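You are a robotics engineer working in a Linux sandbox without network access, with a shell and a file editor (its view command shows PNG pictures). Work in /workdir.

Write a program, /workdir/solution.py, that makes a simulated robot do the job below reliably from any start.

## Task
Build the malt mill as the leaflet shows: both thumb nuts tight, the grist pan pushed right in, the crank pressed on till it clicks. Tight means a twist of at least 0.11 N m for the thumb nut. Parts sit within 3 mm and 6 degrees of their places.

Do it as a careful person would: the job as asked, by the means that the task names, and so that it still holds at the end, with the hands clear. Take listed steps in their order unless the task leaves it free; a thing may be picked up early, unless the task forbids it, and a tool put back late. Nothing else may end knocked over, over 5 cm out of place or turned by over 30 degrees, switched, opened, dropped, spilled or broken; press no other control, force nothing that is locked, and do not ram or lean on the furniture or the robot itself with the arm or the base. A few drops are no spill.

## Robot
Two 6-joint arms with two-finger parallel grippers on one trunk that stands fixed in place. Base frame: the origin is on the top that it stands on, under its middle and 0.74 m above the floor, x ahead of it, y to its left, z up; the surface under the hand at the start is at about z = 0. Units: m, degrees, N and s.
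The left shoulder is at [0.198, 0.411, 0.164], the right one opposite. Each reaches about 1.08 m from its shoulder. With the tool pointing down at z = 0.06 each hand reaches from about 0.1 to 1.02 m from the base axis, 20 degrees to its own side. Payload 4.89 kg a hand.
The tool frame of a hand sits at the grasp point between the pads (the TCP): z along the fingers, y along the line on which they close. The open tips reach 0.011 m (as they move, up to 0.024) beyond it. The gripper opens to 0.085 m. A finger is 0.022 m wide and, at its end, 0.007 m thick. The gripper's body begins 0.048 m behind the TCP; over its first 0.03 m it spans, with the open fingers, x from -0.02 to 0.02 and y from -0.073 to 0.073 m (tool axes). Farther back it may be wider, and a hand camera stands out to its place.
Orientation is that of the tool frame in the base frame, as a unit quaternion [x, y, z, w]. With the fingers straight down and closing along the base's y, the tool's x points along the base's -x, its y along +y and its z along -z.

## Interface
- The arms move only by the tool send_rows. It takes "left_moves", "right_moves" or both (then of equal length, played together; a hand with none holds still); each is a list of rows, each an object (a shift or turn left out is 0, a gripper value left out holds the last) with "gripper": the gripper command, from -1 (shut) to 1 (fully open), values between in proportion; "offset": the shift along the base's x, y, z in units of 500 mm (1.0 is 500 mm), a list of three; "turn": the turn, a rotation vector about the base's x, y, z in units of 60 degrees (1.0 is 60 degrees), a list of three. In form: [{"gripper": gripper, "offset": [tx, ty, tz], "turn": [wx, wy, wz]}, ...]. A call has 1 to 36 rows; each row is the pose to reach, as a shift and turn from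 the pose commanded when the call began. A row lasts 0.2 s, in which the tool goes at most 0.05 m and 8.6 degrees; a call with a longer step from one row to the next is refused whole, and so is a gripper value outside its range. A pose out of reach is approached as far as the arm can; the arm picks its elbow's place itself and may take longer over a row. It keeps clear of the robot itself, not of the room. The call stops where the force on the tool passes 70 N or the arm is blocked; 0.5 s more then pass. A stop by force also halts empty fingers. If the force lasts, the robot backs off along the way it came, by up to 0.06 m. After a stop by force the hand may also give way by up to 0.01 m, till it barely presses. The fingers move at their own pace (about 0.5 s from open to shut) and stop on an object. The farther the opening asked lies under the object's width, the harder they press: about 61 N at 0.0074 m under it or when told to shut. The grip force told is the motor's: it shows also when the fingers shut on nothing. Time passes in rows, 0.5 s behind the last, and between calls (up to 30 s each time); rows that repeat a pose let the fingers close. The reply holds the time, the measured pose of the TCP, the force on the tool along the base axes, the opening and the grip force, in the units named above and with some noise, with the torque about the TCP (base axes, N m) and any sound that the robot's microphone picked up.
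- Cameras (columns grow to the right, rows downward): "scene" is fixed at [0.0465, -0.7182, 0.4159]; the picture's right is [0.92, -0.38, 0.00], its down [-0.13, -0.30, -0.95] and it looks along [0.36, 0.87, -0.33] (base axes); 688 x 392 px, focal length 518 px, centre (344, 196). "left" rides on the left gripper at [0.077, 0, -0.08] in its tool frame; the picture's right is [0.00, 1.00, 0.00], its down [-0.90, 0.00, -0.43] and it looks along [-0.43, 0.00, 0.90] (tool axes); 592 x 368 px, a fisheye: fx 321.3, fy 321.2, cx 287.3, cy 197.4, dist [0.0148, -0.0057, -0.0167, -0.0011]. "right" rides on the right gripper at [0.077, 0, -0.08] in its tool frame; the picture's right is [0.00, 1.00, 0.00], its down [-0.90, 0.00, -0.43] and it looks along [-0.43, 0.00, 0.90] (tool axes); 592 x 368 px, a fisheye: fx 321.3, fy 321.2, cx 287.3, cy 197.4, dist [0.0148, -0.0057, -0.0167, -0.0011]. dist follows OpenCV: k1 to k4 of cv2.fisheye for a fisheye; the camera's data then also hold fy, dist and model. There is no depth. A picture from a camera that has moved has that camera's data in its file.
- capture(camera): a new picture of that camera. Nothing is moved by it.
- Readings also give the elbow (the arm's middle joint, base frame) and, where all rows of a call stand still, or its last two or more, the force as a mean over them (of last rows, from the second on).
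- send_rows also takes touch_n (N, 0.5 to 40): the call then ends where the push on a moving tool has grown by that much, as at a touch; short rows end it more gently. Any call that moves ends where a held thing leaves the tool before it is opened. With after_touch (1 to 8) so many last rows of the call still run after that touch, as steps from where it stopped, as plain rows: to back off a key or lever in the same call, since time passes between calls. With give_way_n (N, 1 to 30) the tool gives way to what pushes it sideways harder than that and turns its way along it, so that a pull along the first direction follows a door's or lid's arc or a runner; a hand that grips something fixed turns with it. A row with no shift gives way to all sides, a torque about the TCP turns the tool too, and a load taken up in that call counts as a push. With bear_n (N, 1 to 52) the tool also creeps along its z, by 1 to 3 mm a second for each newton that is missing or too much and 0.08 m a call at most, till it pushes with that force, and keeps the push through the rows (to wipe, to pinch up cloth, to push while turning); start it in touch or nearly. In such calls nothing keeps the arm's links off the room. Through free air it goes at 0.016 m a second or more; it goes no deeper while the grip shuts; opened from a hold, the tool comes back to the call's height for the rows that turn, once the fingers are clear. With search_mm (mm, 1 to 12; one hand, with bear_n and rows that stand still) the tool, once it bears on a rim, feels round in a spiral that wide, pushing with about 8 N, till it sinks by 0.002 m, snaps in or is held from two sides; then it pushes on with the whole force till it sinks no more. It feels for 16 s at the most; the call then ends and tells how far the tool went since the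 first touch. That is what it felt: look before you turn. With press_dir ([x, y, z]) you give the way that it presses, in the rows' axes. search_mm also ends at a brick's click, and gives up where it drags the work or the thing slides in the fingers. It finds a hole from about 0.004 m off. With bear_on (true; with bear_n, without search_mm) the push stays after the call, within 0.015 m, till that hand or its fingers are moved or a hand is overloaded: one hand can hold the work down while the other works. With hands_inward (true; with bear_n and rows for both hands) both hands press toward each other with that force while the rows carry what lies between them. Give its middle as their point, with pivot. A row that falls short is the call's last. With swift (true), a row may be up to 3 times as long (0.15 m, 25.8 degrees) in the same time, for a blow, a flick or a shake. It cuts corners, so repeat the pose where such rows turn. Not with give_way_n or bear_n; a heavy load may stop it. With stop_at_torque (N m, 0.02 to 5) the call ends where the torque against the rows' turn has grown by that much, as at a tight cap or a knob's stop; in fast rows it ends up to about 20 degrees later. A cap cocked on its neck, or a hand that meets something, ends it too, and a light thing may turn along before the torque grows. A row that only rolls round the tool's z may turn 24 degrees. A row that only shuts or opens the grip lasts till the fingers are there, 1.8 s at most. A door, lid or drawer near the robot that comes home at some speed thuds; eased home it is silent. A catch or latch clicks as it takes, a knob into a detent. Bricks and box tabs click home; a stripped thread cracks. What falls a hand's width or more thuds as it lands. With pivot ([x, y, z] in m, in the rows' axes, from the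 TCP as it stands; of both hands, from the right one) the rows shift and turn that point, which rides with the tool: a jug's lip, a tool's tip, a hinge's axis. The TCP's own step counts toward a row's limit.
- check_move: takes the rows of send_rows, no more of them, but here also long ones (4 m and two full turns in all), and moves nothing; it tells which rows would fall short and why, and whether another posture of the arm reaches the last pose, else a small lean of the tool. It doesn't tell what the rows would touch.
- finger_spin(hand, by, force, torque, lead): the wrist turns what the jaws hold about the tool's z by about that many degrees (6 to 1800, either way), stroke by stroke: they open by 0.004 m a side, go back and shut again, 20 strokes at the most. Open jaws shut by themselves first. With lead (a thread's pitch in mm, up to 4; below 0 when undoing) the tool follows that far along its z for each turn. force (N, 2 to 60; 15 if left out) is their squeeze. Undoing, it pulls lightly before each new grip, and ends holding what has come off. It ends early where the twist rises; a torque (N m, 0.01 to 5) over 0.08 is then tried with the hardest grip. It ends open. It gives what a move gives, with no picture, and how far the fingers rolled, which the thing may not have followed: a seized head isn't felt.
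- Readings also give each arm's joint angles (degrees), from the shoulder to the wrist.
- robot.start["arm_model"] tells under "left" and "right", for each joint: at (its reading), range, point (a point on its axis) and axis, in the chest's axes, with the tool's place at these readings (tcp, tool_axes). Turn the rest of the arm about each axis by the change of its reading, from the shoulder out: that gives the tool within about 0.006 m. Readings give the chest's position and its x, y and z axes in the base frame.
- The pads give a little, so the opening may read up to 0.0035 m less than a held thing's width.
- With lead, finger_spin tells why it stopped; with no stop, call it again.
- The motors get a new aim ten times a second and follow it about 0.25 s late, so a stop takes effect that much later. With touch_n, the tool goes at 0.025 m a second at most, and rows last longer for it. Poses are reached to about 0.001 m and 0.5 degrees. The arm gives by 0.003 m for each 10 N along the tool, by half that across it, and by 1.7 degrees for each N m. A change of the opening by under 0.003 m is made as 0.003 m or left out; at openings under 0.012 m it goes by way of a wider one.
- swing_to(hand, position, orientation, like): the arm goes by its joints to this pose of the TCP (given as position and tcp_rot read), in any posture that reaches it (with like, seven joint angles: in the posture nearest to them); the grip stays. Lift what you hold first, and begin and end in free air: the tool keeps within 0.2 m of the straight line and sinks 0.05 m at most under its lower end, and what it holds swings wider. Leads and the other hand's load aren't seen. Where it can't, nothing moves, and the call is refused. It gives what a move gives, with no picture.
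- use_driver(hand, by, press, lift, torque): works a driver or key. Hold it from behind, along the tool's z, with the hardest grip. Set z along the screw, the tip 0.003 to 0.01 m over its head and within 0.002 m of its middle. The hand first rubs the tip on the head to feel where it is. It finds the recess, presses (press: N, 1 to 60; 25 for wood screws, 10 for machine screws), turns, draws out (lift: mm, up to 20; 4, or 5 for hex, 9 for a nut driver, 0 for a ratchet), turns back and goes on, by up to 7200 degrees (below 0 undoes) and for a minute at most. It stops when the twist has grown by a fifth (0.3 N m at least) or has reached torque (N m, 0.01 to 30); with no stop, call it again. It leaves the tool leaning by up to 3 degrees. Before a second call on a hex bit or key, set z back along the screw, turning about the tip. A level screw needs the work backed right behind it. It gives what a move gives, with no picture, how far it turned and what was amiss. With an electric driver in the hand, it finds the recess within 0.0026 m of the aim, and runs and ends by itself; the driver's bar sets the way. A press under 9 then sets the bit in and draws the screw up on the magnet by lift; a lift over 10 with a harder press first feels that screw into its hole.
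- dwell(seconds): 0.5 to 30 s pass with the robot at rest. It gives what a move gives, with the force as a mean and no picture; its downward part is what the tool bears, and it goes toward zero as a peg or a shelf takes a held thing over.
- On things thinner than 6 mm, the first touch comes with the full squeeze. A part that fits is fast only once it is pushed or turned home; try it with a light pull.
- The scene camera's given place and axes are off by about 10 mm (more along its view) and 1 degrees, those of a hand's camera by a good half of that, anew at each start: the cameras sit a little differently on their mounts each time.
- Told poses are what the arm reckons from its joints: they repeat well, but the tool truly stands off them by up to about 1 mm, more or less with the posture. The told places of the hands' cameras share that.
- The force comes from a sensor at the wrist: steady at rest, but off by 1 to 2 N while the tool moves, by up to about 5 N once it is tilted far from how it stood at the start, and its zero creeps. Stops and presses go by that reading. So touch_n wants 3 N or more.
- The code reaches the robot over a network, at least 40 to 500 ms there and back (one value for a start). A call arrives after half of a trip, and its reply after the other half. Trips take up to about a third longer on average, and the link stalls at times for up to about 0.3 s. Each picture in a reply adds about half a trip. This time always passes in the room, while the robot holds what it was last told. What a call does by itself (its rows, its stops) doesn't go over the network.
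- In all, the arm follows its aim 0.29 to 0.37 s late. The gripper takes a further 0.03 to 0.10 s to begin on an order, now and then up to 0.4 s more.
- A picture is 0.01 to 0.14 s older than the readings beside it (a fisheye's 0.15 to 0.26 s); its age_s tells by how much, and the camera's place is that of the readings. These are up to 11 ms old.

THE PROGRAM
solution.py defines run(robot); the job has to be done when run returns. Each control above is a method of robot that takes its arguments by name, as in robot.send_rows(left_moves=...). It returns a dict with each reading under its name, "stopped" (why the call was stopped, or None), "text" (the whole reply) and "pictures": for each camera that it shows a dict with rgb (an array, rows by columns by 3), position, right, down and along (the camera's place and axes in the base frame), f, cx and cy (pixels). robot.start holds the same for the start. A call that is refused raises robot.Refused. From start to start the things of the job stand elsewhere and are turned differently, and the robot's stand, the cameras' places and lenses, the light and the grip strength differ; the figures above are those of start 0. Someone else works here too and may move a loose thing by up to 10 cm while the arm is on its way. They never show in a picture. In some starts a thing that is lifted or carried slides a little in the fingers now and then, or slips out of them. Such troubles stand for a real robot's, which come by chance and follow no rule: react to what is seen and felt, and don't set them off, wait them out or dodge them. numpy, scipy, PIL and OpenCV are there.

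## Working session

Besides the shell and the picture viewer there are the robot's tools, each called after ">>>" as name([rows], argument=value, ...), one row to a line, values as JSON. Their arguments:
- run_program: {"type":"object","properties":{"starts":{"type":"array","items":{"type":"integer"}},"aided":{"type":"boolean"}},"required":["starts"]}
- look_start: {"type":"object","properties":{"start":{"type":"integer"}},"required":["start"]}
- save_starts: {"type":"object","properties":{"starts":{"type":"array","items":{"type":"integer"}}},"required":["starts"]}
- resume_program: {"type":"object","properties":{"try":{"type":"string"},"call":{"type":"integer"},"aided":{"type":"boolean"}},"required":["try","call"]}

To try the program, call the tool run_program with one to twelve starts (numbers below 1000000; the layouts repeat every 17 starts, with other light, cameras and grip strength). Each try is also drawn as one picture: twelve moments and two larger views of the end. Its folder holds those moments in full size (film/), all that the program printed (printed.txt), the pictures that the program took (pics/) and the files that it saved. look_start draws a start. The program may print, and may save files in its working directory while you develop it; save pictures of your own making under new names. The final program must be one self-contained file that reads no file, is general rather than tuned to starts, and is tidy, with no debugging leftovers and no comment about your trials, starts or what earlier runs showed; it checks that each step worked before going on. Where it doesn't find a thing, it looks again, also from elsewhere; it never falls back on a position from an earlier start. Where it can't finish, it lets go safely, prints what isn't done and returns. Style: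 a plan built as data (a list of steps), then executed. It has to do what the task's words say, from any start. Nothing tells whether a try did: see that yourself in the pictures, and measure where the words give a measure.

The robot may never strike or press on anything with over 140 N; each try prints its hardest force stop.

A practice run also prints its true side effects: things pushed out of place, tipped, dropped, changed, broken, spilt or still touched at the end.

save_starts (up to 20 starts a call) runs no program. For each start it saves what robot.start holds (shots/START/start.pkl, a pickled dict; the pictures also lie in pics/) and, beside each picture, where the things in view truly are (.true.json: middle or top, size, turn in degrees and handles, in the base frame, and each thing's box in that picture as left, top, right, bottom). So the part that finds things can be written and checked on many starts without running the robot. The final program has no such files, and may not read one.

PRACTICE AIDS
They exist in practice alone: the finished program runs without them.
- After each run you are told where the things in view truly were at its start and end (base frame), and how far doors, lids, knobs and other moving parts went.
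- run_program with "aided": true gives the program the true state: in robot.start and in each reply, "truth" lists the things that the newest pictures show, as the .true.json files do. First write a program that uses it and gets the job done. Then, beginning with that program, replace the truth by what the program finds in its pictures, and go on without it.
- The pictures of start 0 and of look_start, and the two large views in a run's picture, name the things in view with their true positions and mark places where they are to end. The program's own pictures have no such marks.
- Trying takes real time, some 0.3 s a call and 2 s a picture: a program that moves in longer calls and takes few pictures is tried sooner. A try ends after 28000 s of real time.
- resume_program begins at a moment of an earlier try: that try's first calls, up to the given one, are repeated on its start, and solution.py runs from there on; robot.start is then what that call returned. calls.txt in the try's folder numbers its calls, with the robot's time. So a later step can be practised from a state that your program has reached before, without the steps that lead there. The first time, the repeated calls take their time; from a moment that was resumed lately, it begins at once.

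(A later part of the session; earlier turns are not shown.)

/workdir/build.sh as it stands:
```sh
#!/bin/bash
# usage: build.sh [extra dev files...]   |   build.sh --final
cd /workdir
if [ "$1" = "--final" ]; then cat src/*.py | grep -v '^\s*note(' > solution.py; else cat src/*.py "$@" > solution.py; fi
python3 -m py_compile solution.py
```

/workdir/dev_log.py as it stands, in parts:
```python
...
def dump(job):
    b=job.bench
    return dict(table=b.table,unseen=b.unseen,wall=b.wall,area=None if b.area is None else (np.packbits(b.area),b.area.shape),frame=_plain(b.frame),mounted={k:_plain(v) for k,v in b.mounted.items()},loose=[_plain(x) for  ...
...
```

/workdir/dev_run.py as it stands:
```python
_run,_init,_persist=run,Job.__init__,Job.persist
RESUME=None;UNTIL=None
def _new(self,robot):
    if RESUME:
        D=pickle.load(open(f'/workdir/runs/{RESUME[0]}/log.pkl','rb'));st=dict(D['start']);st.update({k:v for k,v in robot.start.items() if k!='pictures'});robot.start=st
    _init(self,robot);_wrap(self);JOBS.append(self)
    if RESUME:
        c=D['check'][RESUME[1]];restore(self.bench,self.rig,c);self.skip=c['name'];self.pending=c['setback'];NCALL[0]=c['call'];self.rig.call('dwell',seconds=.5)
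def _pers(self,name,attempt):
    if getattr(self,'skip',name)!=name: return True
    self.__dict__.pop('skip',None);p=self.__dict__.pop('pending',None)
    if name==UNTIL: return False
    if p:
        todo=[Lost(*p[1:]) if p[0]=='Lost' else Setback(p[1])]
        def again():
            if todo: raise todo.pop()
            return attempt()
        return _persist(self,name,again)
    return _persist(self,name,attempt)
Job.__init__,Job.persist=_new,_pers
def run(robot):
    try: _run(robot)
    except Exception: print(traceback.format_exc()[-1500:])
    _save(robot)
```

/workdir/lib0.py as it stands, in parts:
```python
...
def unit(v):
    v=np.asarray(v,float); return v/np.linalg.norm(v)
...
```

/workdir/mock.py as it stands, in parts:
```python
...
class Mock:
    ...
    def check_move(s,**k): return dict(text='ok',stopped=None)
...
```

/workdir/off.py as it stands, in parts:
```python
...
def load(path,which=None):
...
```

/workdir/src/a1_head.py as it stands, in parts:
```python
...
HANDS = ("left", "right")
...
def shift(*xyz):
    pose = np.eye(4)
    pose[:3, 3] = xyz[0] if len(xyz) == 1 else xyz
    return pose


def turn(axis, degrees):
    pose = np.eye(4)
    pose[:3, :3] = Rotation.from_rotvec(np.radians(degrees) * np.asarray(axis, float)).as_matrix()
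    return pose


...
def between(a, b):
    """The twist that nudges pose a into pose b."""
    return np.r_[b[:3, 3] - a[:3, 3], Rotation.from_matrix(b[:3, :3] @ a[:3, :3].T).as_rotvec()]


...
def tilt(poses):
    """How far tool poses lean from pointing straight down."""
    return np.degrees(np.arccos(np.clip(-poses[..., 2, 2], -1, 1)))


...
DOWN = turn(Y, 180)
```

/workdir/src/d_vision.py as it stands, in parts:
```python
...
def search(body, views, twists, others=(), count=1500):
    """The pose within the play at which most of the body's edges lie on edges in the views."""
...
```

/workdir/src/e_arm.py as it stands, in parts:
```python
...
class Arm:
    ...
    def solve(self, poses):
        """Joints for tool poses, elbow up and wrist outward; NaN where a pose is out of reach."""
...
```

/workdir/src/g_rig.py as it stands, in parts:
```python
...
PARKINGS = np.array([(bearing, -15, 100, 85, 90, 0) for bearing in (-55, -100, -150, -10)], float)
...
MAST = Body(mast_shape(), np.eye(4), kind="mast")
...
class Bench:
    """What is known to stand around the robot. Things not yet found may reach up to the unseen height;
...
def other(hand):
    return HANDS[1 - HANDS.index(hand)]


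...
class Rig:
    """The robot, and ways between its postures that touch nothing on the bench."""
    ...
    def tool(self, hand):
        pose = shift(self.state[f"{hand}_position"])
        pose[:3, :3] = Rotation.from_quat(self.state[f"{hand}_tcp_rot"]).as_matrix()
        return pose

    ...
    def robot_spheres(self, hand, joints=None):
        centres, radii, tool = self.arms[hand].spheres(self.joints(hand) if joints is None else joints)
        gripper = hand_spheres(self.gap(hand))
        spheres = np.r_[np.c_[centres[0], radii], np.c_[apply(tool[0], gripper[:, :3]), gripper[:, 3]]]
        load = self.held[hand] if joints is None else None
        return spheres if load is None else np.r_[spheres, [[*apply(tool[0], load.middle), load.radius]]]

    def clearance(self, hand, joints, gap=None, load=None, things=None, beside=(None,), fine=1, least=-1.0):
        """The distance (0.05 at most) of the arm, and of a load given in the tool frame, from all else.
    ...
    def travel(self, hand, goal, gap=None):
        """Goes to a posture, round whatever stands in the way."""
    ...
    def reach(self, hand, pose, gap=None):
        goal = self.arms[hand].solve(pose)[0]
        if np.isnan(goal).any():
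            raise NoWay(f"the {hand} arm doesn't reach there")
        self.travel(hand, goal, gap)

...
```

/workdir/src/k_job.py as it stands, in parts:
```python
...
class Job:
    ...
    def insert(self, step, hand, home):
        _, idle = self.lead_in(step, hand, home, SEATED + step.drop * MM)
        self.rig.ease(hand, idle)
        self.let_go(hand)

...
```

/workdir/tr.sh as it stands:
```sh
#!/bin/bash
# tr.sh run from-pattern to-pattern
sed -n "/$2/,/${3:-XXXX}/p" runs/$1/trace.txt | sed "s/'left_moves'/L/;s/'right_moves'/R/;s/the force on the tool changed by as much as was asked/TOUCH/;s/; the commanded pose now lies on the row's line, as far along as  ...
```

```bash
cd /workdir && cat > ex10.py <<'E'


def run(robot):
    import re
    bench=Bench(unseen=.15);rig=Rig(robot,bench);out=[];rnd=np.random.default_rng(int(abs(robot.start['left_position'][0])*1e4))
    def probe(hand,poses):
        tw=[between(rig.tool(hand),p) for p in poses]
        rows=[{"offset":(t[:3]/.5).tolist(),"turn":(np.degrees(t[3:])/60).tolist()} for t in tw]
        try: r=robot.check_move(**{hand+'_moves':rows})['text']
        except robot.Refused as e: r='REFUSED '+str(e)
        out.append(dict(hand=hand,poses=poses,text=r,state={k:v for k,v in rig.state.items() if k not in('pictures','truth')}))
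    for hand in HANDS:
        s=-rig.arms[hand].side
        rig.travel(other(hand),PARKINGS[2])
        for gap in (.036,.02):
            rig.reach(hand,shift(.3+gap,0,.3)@DOWN,gap)
            for k in range(36):
                c=np.array([(.06,.42*s),(.06,-.42*s),(0,0)][k%3])
                a=rnd.uniform(-60,60)+[-35*s,35*s,0][k%3];d=turn(Z,a)[:2,0]
                for _ in range(50):
                    R=turn(unit(np.r_[rnd.normal(size=2),0]),rnd.choice([0,0,15,30]))@turn(Z,rnd.uniform(-150,150))@DOWN;z=rnd.choice([.02,.02,.04,.1])
                    P=[shift(*(c+r*d),z)@R for r in np.arange(.33,.03,-.005)]
                    Q=rig.arms[hand].solve(P);bench.unseen=-1;C=rig.clearance(hand,Q,things=[MAST]);bench.unseen=.15
                    n=np.argmax(C<-.02) if (C<-.02).any() else len(C)
                    if n>5 and C[n-1]<.0 and C[0]>.04: break
                else: continue
                probe(hand,[shift(0,0,.12)@P[0],P[0],P[n-1]])
    pickle.dump(dict(out=out,start=robot.start),open('probe.pkl','wb'))
E
./build.sh dev_log.py ex10.py
cat > /tmp/b.py <<'E'
import sys,re;sys.path.insert(0,'/workdir')
from off import *
rows=[]
for f in glob.glob('/workdir/runs/016*/probe.pkl'):
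    D=pickle.load(open(f,'rb'))
    class R: start=D['start']
    rig=Rig(R,Bench(unseen=-1))
    for e in D['out']:
        rig.state.update(e['state']);h=e['hand'];m=re.search(r'row (\d): ([^;]*); short by ([\d.]*) m and ([\d.]*)',e['text'])
        a,b=e['poses'][1:]
        if m and m[1]!='3': continue
        short=float(m[3]) if m else 0;why=m[2][-14:] if m else 'free'
        P=shift(unit((a-b)[:3,3])*short)@b;q=rig.arms[h].solve(P)[0];A=rig.robot_spheres(h,q);B=rig.robot_spheres(other(h))
        d=cdist(A[:,:3],B[:,:3])-A[:,3:]-B[:,3];i,j=np.unravel_index(d.argmin(),d.shape);c=[(d.min(),'other',i,j)]
        d=cdist(A[30:,:3],A[:17,:3])-A[30:,3:]-A[:17,3];i,j=np.unravel_index(d.argmin(),d.shape);c+=[(d.min(),'own',i+30,j)]
        d=MAST.clearance(A[:,:3],A[:,3]);c+=[(d.min(),'mast',d.argmin(),0)]
        c=min(c);pl=min(p.clearance(A[30:,:3],A[30:,3]).min() for p in rig.plates)
        rows.append((c[1],round(c[0]*1e3),why,int(c[2]),round(A[c[2],3]*1e3),int(c[3]),'pl',round(pl*1e3),'z',round(P[2,3]*1e3),'tilt',round(tilt(P)),'gap',round(rig.gap(h)*1e3),'deg',m and m[4]))
for k in('other','own','mast'):
    r=sorted([x for x in rows if x[0]==k],key=lambda x:-x[1]);print(k,len(r),'free',[x[1] for x in r if x[2]=='free'])
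    print(' '.join(f'{x[1]}(s{x[3]}r{x[4]}/{x[5]},z{x[9]})' for x in r if x[2]!='free'));print(set(x[2] for x in r))
E
```

```text
(no output)
```

>>> run_program(starts=[0], aided=true)

```text
start 0: the program ran to its end; ended at 54 s after 145 calls; force stops 0; side effects: none; picture: runs/016_start0/film.png
truly, at the start (base frame, m): mill frame middle [0.294, 0.238, 0.064], turned -12.0 degrees; bronze bearing middle [0.131, 0.58, 0.016], turned -20.0 degrees; bronze bearing middle [0.224, 0.389, 0.016], turned -75.0 degrees; bronze bearing middle [0.17, 0.231, 0.016], turned -157.0 degrees; bronze bearing middle [0.272, 0.551, 0.016], turned -73.0 degrees; drive roller middle [0.416, -0.058, 0.02], turned 5.0 degrees; idle roller middle [0.483, -0.039, 0.02], turned -175.0 degrees; keeper bar middle [0.201, 0.601, 0.01], turned 77.0 degrees; keeper bar middle [0.365, 0.549, 0.01], turned -6.0 degrees; malt hopper middle [0.548, 0.293, 0.051], turned -86.0 degrees; grist pan middle [0.487, 0.56, 0.02], turned -107.0 degrees; thumb nut middle [0.326, 0.03, 0.008], turned 127.0 degrees; thumb nut middle [0.209, 0.02, 0.008], turned 148.0 degrees; mill crank middle [0.309, -0.173, 0.011], turned 21.0 degrees; roller cradle middle [0.449, -0.042, 0.005], turned -85.0 degrees; leaflet middle [0.652, -0.106, 0.125], turned -93.0 degrees
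truly, at the end (base frame, m): mill frame middle [0.294, 0.238, 0.064], turned -12.0 degrees; bronze bearing middle [0.131, 0.58, 0.016], turned -20.0 degrees; bronze bearing middle [0.224, 0.389, 0.016], turned -75.0 degrees; bronze bearing middle [0.17, 0.231, 0.016], turned -157.0 degrees; bronze bearing middle [0.272, 0.551, 0.016], turned -73.0 degrees; drive roller middle [0.416, -0.058, 0.02], turned 5.0 degrees; idle roller middle [0.483, -0.039, 0.02], turned -175.0 degrees; keeper bar middle [0.201, 0.601, 0.01], turned 77.0 degrees; keeper bar middle [0.365, 0.549, 0.01], turned -6.0 degrees; malt hopper middle [0.548, 0.293, 0.051], turned -86.0 degrees; grist pan middle [0.487, 0.56, 0.02], turned -107.0 degrees; thumb nut middle [0.326, 0.03, 0.008], turned 127.0 degrees; thumb nut middle [0.209, 0.02, 0.008], turned 148.0 degrees; mill crank middle [0.309, -0.173, 0.011], turned 21.0 degrees; roller cradle middle [0.449, -0.042, 0.005], turned -85.0 degrees; leaflet middle [0.652, -0.106, 0.125], turned -93.0 degrees
```

```bash
cd /workdir && python3 /tmp/b.py
```

```text
other 26 free [-6]
37(s121r9/1,z20) 37(s120r9/1,z20) 33(s111r9/1,z40) 29(s120r9/1,z20) 28(s111r9/1,z20) 16(s129r21/6,z40) 14(s129r21/3,z100) 14(s132r20/4,z100) 12(s111r9/3,z100) 12(s133r20/3,z100) 11(s128r21/5,z40) 10(s129r21/2,z40) 10(s128r21/6,z20) 10(s128r21/6,z20) 9(s132r20/2,z40) 8(s128r21/2,z20) 8(s132r20/3,z100) 8(s129r21/2,z40) 5(s133r20/2,z20) 5(s129r21/1,z20) 5(s133r20/3,z100) 0(s132r20/3,z100) -1(s128r21/2,z20) -1(s129r21/3,z100) -4(s128r21/4,z20)
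{'free', "e robot's body", ' the other arm'}
own 40 free []
27(s35r47/9,z100) 25(s81r9/6,z100) 25(s111r9/6,z100) 23(s82r9/6,z100) 23(s82r9/5,z100) 22(s82r9/5,z40) 22(s111r9/6,z100) 21(s121r9/6,z100) 20(s71r9/5,z40) 20(s82r9/5,z20) 19(s132r20/5,z20) 19(s70r9/5,z100) 19(s132r20/6,z100) 18(s71r9/6,z100) 17(s132r20/6,z20) 17(s132r20/6,z100) 15(s128r21/4,z100) 15(s120r9/6,z100) 13(s82r9/5,z100) 12(s129r21/5,z100) 11(s128r21/6,z40) 10(s129r21/5,z100) 10(s81r9/4,z100) 9(s128r21/5,z20) 9(s128r21/6,z100) 8(s128r21/5,z100) 7(s129r21/6,z100) 7(s132r20/5,z100) 7(s71r9/4,z100) 5(s129r21/5,z100) 4(s128r21/5,z20) 4(s111r9/4,z100) 2(s128r21/5,z100) 2(s128r21/6,z100) 1(s129r21/5,z40) 0(s128r21/5,z100) -1(s128r21/4,z40) -1(s129r21/4,z100) -4(s129r21/6,z40) -6(s129r21/4,z20)
{"e robot's body"}
mast 61 free [-7, -10, -13, -14, -15, -15, -15, -15, -16, -16, -16, -16, -16, -18, -18, -18, -19, -19, -19, -19, -19, -19, -20, -20, -20]
34(s17r66/0,z20) 33(s17r66/0,z20) 32(s17r66/0,z20) 22(s17r66/0,z40) 15(s17r66/0,z20) 13(s17r66/0,z20) 6(s17r66/0,z20) 5(s17r66/0,z40) 4(s17r66/0,z100) 0(s17r66/0,z20) -1(s17r66/0,z20) -2(s17r66/0,z100) -2(s119r9/0,z40) -3(s82r9/0,z100) -5(s106r8/0,z40) -7(s55r4/0,z20) -8(s121r9/0,z20) -11(s68r9/0,z40) -11(s73r8/0,z100) -11(s81r9/0,z20) -12(s72r8/0,z100) -13(s98r4/0,z100) -13(s133r20/0,z100) -13(s46r4/0,z100) -13(s106r8/0,z40) -15(s71r9/0,z20) -15(s92r4/0,z100) -16(s123r26/0,z20) -17(s70r9/0,z40) -18(s112r8/0,z100) -18(s129r21/0,z100) -19(s77r8/0,z40) -19(s117r8/0,z40) -19(s128r21/0,z20) -19(s128r21/0,z20) -20(s121r9/0,z40)
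{'free', "e robot's body", ' the other arm'}
```

```bash
cd /workdir && cat > /tmp/b.py <<'E'
import sys,re;sys.path.insert(0,'/workdir')
from off import *
rows=[]
D=pickle.load(open('/workdir/runs/016_start0/probe.pkl','rb'))
class R: start=D['start']
rig=Rig(R,Bench(unseen=-1))
for n,e in enumerate(D['out']):
    rig.state.update(e['state']);h=e['hand'];m=re.search(r'row (\d): ([^;]*); short by ([\d.]*) m and ([\d.]*)',e['text'])
    a,b=e['poses'][1:]
    if m and m[1]!='3': continue
    short=float(m[3]) if m else 0;why=m[2][-4:] if m else 'free'
    P=shift(unit((a-b)[:3,3])*short)@b;q=rig.arms[h].solve(P)[0]
    g=rig.gap(h);rig.state[h+'_finger_gap']=.085
    A=rig.robot_spheres(h,q);B=rig.robot_spheres(other(h))
    d=cdist(A[:,:3],B[:,:3])-A[:,3:]-B[:,3];i,j=np.unravel_index(d.argmin(),d.shape);c=[(d.min(),'other',i,j)]
    d=cdist(A[30:,:3],A[:17,:3])-A[30:,3:]-A[:17,3];i,j=np.unravel_index(d.argmin(),d.shape);c+=[(d.min(),'own',i+30,j)]
    d=MAST.clearance(A[:,:3],A[:,3]);c+=[(d.min(),'mast',d.argmin(),0)]
    cc=min(c)
    rows.append((cc[1],round(cc[0]*1e3),why,int(cc[2]),round(A[cc[2],3]*1e3),int(cc[3]),round(g*1e3),(A[cc[2],:3]*1e3).round().astype(int).tolist(),round(short*1e3),round(c[0][0]*1e3),round(c[1][0]*1e3)))
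for k in('other','own'):
    r=sorted([x for x in rows if x[0]==k],key=lambda x:-x[1]);print(k,len(r),'free',[x[1] for x in r if x[2]=='free'])
    print(' '.join(f'{x[1]}(s{x[3]}/{x[5]},g{x[6]})' for x in r if x[2]!='free'))
r=sorted([x for x in rows if x[0]=='mast'],key=lambda x:-x[1])
for x in r[:34]: print(x[1:4],x[7:],end='; ')
E
python3 /tmp/b.py
```

```text
other 31 free [-6]
29(s121/1,g36) 27(s68/1,g36) 24(s83/0,g20) 18(s119/1,g36) 17(s108/1,g36) 16(s129/6,g20) 16(s68/1,g20) 14(s95/0,g20) 14(s129/3,g20) 14(s132/4,g20) 12(s108/1,g36) 12(s133/3,g36) 11(s128/5,g20) 10(s119/1,g36) 10(s129/2,g36) 10(s108/1,g20) 10(s128/6,g20) 10(s128/6,g20) 9(s132/2,g36) 8(s128/2,g36) 8(s132/3,g36) 8(s129/2,g20) 7(s108/2,g20) 5(s133/2,g36) 5(s129/1,g20) 5(s133/3,g20) 0(s132/3,g36) -1(s128/2,g36) -1(s129/3,g36) -4(s128/4,g36)
own 40 free []
27(s35/9,g20) 19(s132/6,g36) 17(s132/6,g36) 17(s109/5,g36) 17(s109/6,g20) 15(s120/6,g36) 15(s109/6,g36) 14(s80/6,g20) 14(s80/5,g20) 13(s81/5,g20) 12(s129/5,g20) 12(s69/5,g20) 11(s128/6,g36) 10(s129/5,g36) 10(s79/5,g36) 9(s83/0,g20) 9(s128/5,g20) 9(s128/6,g20) 8(s128/5,g20) 7(s129/6,g20) 7(s79/6,g36) 6(s43/2,g36) 5(s129/5,g36) 4(s128/5,g36) 2(s119/6,g36) 2(s128/5,g36) 2(s128/6,g20) 1(s129/5,g36) 1(s68/5,g36) 0(s128/5,g20) -1(s119/6,g36) -1(s128/4,g20) -1(s129/4,g36) -1(s68/6,g20) -4(s129/6,g36) -5(s79/4,g36) -6(s129/4,g20) -7(s68/4,g20) -9(s68/4,g20) -15(s108/4,g20)
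(13, 'body', 17) ([-15, 92, 464], 47, 27, 278); (6, 'body', 17) ([36, 42, 408], 29, 12, 274); (5, 'body', 17) ([42, -20, 372], 21, 10, 270); (4, ' arm', 17) ([-21, -87, 457], 19, 11, 269); (1, 'body', 115) ([-2, -35, 146], 24, 259, 195); (0, ' arm', 17) ([35, 27, 383], 17, 4, 270); (-1, 'body', 17) ([18, -48, 415], 25, 17, 269); (-2, ' arm', 17) ([-16, 76, 445], 17, 7, 269); (-2, 'body', 43) ([19, -33, 92], 27, 300, 175); (-3, 'body', 77) ([72, -36, 86], 13, 189, 244); (-6, 'body', 121) ([-5, -25, 185], 13, 269, 224); (-7, 'body', 106) ([75, -27, 105], 16, 347, 75); (-7, 'free', 17) ([-67, -86, 439], 0, 409, 15); (-7, 'body', 128) ([7, 24, 208], 17, 300, 145); (-10, 'body', 80) ([-5, 22, 169], 16, 277, 215); (-10, 'free', 55) ([15, 25, 92], 0, 286, 156); (-10, 'body', 64) ([9, -50, 74], 13, 336, 129); (-11, 'body', 112) ([9, -49, 81], 17, 316, 133); (-13, 'free', 17) ([-14, 61, 427], 0, 368, 7); (-13, 'body', 133) ([10, 18, 175], 6, 302, 203); (-14, 'free', 35) ([26, -6, 255], 0, 191, 230); (-15, 'free', 123) ([10, 20, 190], 0, 306, 204); (-15, 'body', 100) ([61, -4, 96], 14, 273, 224); (-15, 'free', 17) ([-47, 79, 438], 0, 393, 18); (-16, 'free', 35) ([13, -3, 313], 0, 158, 240); (-16, 'free', 34) ([10, 25, 327], 0, 225, 216); (-16, 'free', 129) ([18, -11, 146], 0, 249, 210); (-16, 'free', 123) ([84, -7, 110], 0, 269, 168); (-16, 'free', 126) ([97, 38, 117], 0, 249, 150); (-17, 'body', 81) ([35, 14, 100], 26, 303, 84); (-17, 'free', 109) ([52, -17, 100], 0, 285, 125); (-18, 'body', 75) ([28, 33, 74], 11, 279, 144); (-18, 'body', 129) ([-10, -30, 187], 11, 298, 136); (-18, 'free', 128) ([54, -15, 58], 0, 341, 127); 
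```

```bash
cd /workdir && ./tr.sh 014_start3 'cp1 call' 'cp3 call' 170 | grep -v 'candidate\|capture'; echo; ./tr.sh 014_start3 'cp15 call' 'cp20 call' 190 | grep -v 'candidate'
```

```text
   # == making room round the frame cp1 call 92 real 151
93 t265.1  {R: 35} [388.4,-655.6,366.2] F[0.1,-0.6,0.4] gap85.3 g0.0
94 t271.5  {L: 27} [500.4,368.0,252.2] F[0.4,0.6,-0.5] gap29.2 g0.0
95 t275.5  {L: 16} [212.5,-2.9,146.1] F[-0.3,0.8,-0.4] gap29.2 g0.0
   # seen [0.35,0.34,0.0,0.0,0.0,-0.15] 0.582 0.996999979019165
97 t277.2  {L: 3} [212.9,-4.9,132.1] F[0.3,0.8,-0.7] gap29.2 g0.1
98 t279.6  {L: 8,touch_n: 7} [213.1,-4.6,95.1] F[0.2,1.0,-0.6] gap29.2 g0.1
99 t280.8  {L: 1} [212.7,-4.8,95.4] F[-2.2,1.9,2.9] gap13.3 g39.5
   # held [0.06,0.1,0.63,0.14,-0.24,0.02] 0.486 gap 13.3 12.955
101 t282.0  {L: 1} [212.6,-4.7,95.4] F[0.4,0.8,-7.2] gap13.3 g39.7
102 t283.3  {L: 10,touch_n: 20} [215.0,-7.4,95.6] F[7.0,-7.4,-0.8] gap13.3 g39.5 {row 3 (left): "TOUCH"}
103 t284.9  {L: 1} [215.1,-7.3,95.5] F[0.5,0.4,0.0] gap28.8 g0.0
104 t286.9  {L: 6} [212.5,-4.7,145.8] F[0.1,0.4,-0.6] gap28.8 g0.1
   # SETBACK the left arm didnt get through: row 3 (left): TOUCH
   # == making room round the frame cp2 call 104 real 182
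105 t288.5  {R: 3} [387.5,-654.5,366.3] F[-0.4,-0.3,-0.1] gap85.3 g0.1
106 t291.1  {L: 9} [177.6,37.4,341.9] F[1.4,0.5,-0.3] gap28.8 g0.0
108 t293.0  {R: 3} [388.2,-655.4,367.1] F[0.2,-0.7,0.3] gap85.3 g0.1
109 t297.6  {L: 19} [223.4,-39.0,342.1] F[-0.1,1.2,-0.4] gap28.8 g0.0
111 t303.3  {L: 22} [492.9,355.8,359.1] F[0.0,0.5,0.0] gap28.8 g0.1
112 t307.5  {L: 17} [388.1,654.4,366.3] F[0.1,0.2,0.0] gap28.8 g0.1
113 t312.9  {R: 23} [132.3,-40.1,342.1] F[0.3,-1.4,0.3] gap85.3 g0.1
   # frame [0.16,-0.12,2.61,0.0,0.0,0.15] 0.481
115 t335.5  {R: 14} [214.9,-6.4,146.3] F[-0.4,-0.7,0.3] gap28.8 g0.1
   # seen [-0.22,-0.47,0.0,0.0,0.0,0.14] 0.604 0.996999979019165
117 t337.2  {R: 3} [214.5,-6.2,131.2] F[0.1,-1.0,0.0] gap28.8 g0.1
118 t339.4  {R: 7,touch_n: 7} [214.2,-7.0,96.1] F[-0.5,-0.3,0.5] gap28.8 g0.1
119 t340.6  {R: 1} [214.8,-6.8,96.3] F[2.4,0.3,0.9] gap13.3 g39.6
   # held [0.63,-0.14,-0.36,0.21,-0.42,0.09] 0.511 gap 13.3 12.955
121 t341.8  {R: 1} [214.5,-6.7,96.3] F[4.2,3.5,-8.0] gap13.3 g39.6
122 t344.0  {R: 10,touch_n: 20} [224.4,-27.2,96.3] F[10.9,-5.7,-1.7] gap13.3 g39.5 {row 7 (right): "TOUCH"}
123 t345.6  {R: 1} [224.4,-27.2,96.3] F[-0.7,-1.3,-0.3] gap28.8 g0.2
124 t347.6  {R: 6} [222.3,-26.1,147.1] F[-0.5,-0.5,-0.4] gap28.8 g0.0
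   # SETBACK the right arm didnt get through: row 7 (right): TOUCH
   # == making room round the frame cp3 call 124 real 231

   # == right keeper bar cp15 call 363 real 637
364 t898.9  {L: 20} [-202.7,726.3,366.1] F[1.5,0.9,0.3] gap34.6 g0.0
365 t902.5  {R: 14} [310.9,267.2,106.9] F[0.3,-1.2,0.5] gap20.2 g0.1
366 capture right [113]
367 t907.3  {R: 18} [291.9,276.9,106.9] F[0.0,-0.5,0.8] gap20.2 g0.0
368 capture right [114]
   # inspected keeper bar [298.8,266.35,-3.28,0.0,0.0,-29.79] moved [0.0,179.936] [0.604,0.604] 0.9850000143051147
   # transfer keeper bar right right keeper bar 1.204 tilt 0.0 0.0
369 t911.0  {R: 10} [299.3,265.7,85.3] F[-0.4,-0.8,0.7] gap32.0 g0.0
370 capture right [115]
   # seen [-0.0,0.29,-0.0,0.0,0.0,0.15] 0.679 0.9909999966621399
371 t912.8  {R: 3} [299.3,267.1,82.5] F[-4.1,-6.6,25.1] gap32.4 g2.3
   # SETBACK the right arm didnt get through: it fell short
   # == right keeper bar cp16 call 371 real 648
372 t914.5  {R: 4} [304.0,276.2,94.7] F[-0.8,-1.6,0.7] gap32.0 g0.1
   # SETBACK the right arm didnt get through: it fell short
   # == right keeper bar cp17 call 372 real 649
373 t916.0  {R: 3} [304.9,277.0,106.8] F[0.0,0.0,0.6] gap32.0 g0.0
374 capture right [116]
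375 t920.2  {R: 15} [309.8,260.0,106.4] F[-0.5,-1.0,1.0] gap32.0 g0.1
376 capture right [117]
   # inspected keeper bar [298.54,266.44,-3.28,0.0,0.0,150.27] moved [0.0,179.943] [0.588,0.588] 0.9900000095367432
   # transfer keeper bar left right keeper bar 1.199 tilt 0.0 0.0
377 t928.7  {R: 34} [387.2,-655.2,367.1] F[0.2,-0.1,0.4] gap32.0 g0.0
378 t935.7  {L: 31} [298.3,265.8,85.4] F[1.4,0.4,0.2] gap31.7 g0.0
379 capture left [118]
   # seen [0.52,0.05,0.0,0.0,0.0,0.0] 0.738 0.9900000095367432
380 t937.1  {L: 3} [298.2,266.1,83.3] F[1.4,0.8,-0.1] gap31.7 g0.1 {stops so far: 1,the hardest at 70 N,row 2 (left): the force on the tool passed its limit at 70 N (the readings are from af
   # SETBACK the left arm didnt get through: row 2 (left): the force on the tool passed its limit at 70 N (the readings are from after the stop) CM
   # == right keeper bar cp18 call 380 real 663
381 t938.9  {L: 4} [304.5,276.6,107.0] F[1.4,0.5,-0.1] gap31.7 g0.0 {stops so far: 1,the hardest at 70 N}
382 capture left [119]
383 t943.0  {L: 15} [305.1,302.2,100.2] F[1.6,-0.1,-0.7] gap31.7 g0.0 {stops so far: 1,the hardest at 70 N}
384 capture left [120]
   # inspected keeper bar [299.12,266.48,-3.28,0.0,0.0,150.15] moved [0.001,0.112] [0.555,0.555] 0.9929999709129333
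   # transfer keeper bar right right keeper bar 2.012 tilt 0.0 0.0
385 t949.2  {L: 22} [126.2,817.7,367.2] F[2.0,0.3,0.1] gap31.7 g0.0 {stops so far: 1,the hardest at 70 N}
386 t957.3  {R: 36} [293.8,268.3,98.7] F[-0.7,-0.1,2.0] gap32.0 g0.1 {stops so far: 1,the hardest at 70 N}
387 t958.5  {R: 2} [299.2,266.4,84.9] F[-1.2,-0.8,1.7] gap32.0 g0.1 {stops so far: 1,the hardest at 70 N}
388 capture right [121]
   # seen [-0.29,-0.73,0.0,0.0,0.0,0.16] 0.347 0.9819999933242798
389 t960.2  {R: 3} [298.9,266.3,75.5] F[-3.4,0.1,11.4] gap32.4 g1.6 {stops so far: 1,the hardest at 70 N}
390 t961.4  {R: 9,touch_n: 7} [298.8,266.8,74.7] F[-1.5,-1.3,0.9] gap32.0 g0.1 {stops so far: 1,the hardest at 70 N,row 3 (right): "TOUCH"}
391 t962.4  {R: 1} [298.8,266.8,75.0] F[-1.6,-1.4,0.6] gap32.0 g0.1 {stops so far: 1,the hardest at 70 N}
392 t964.3  {R: 6} [297.7,266.9,125.2] F[-0.2,-0.5,0.4] gap32.0 g0.0 {stops so far: 1,the hardest at 70 N}
   # SETBACK the right arm didnt get through: row 3 (right): TOUCH
   # == right keeper bar cp19 call 392 real 679
393 t967.6  {L: 12} [-202.5,726.3,367.0] F[1.2,0.8,0.3] gap31.7 g0.0 {stops so far: 1,the hardest at 70 N}
394 t969.2  {R: 4} [305.3,276.0,111.8] F[-1.0,-5.3,13.1] gap32.4 g1.8 {stops so far: 1,the hardest at 70 N}
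395 capture right [122]
396 t973.4  {R: 15} [309.5,261.9,104.0] F[-1.9,0.9,5.5] gap31.3 g0.2 {stops so far: 1,the hardest at 70 N}
397 capture right [123]
   # inspected keeper bar [299.41,269.76,-3.28,0.0,0.0,149.35] moved [0.003,0.804] [0.342,0.342,0.363,0.101,0.103,0.056,0.14,0.058,0.094,0.04,0.153,0.138,0.04,0.081,0.076,0.088,0.048,0.061,0
   # transfer keeper bar left right keeper bar 1.975 tilt 0.0 0.0
398 t983.8  {R: 34} [387.6,-655.5,364.1] F[-0.2,-0.2,0.6] gap33.1 g0.1 {stops so far: 1,the hardest at 70 N}
399 t991.4  {L: 31} [301.4,268.7,93.2] F[4.9,-0.1,20.7] gap37.1 g5.2 {stops so far: 1,the hardest at 70 N}
400 capture left [124]
   # seen [4.58,-1.25,0.0,0.0,0.0,-3.89] 0.038 0.9950000047683716
   # SETBACK the keeper bar doesnt lie as it did
   # == right keeper bar cp20 call 400 real 697
```

```bash
cd /workdir && wc -l src/*.py && cat dev.sh build.sh
```

```text
   112 src/a1_head.py
    39 src/a2_plan.py
   144 src/b_shape.py
   103 src/c_parts.py
   327 src/d_vision.py
   112 src/e_arm.py
    83 src/f_grasps.py
   286 src/g_rig.py
   174 src/h_finding.py
   223 src/i_looking.py
   238 src/j_planning.py
   338 src/k_job.py
  2179 total
#!/bin/bash
# dev.sh ['python lines, e.g. RESUME=("012_start4",5);UNTIL="crank"']
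cd /workdir; echo "$1" > /tmp/dev_opts.py; ./build.sh dev_log.py dev_run.py /tmp/dev_opts.py
#!/bin/bash
# usage: build.sh [extra dev files...]   |   build.sh --final
cd /workdir
if [ "$1" = "--final" ]; then cat src/*.py | grep -v '^\s*note(' > solution.py; else cat src/*.py "$@" > solution.py; fi
python3 -m py_compile solution.py
```

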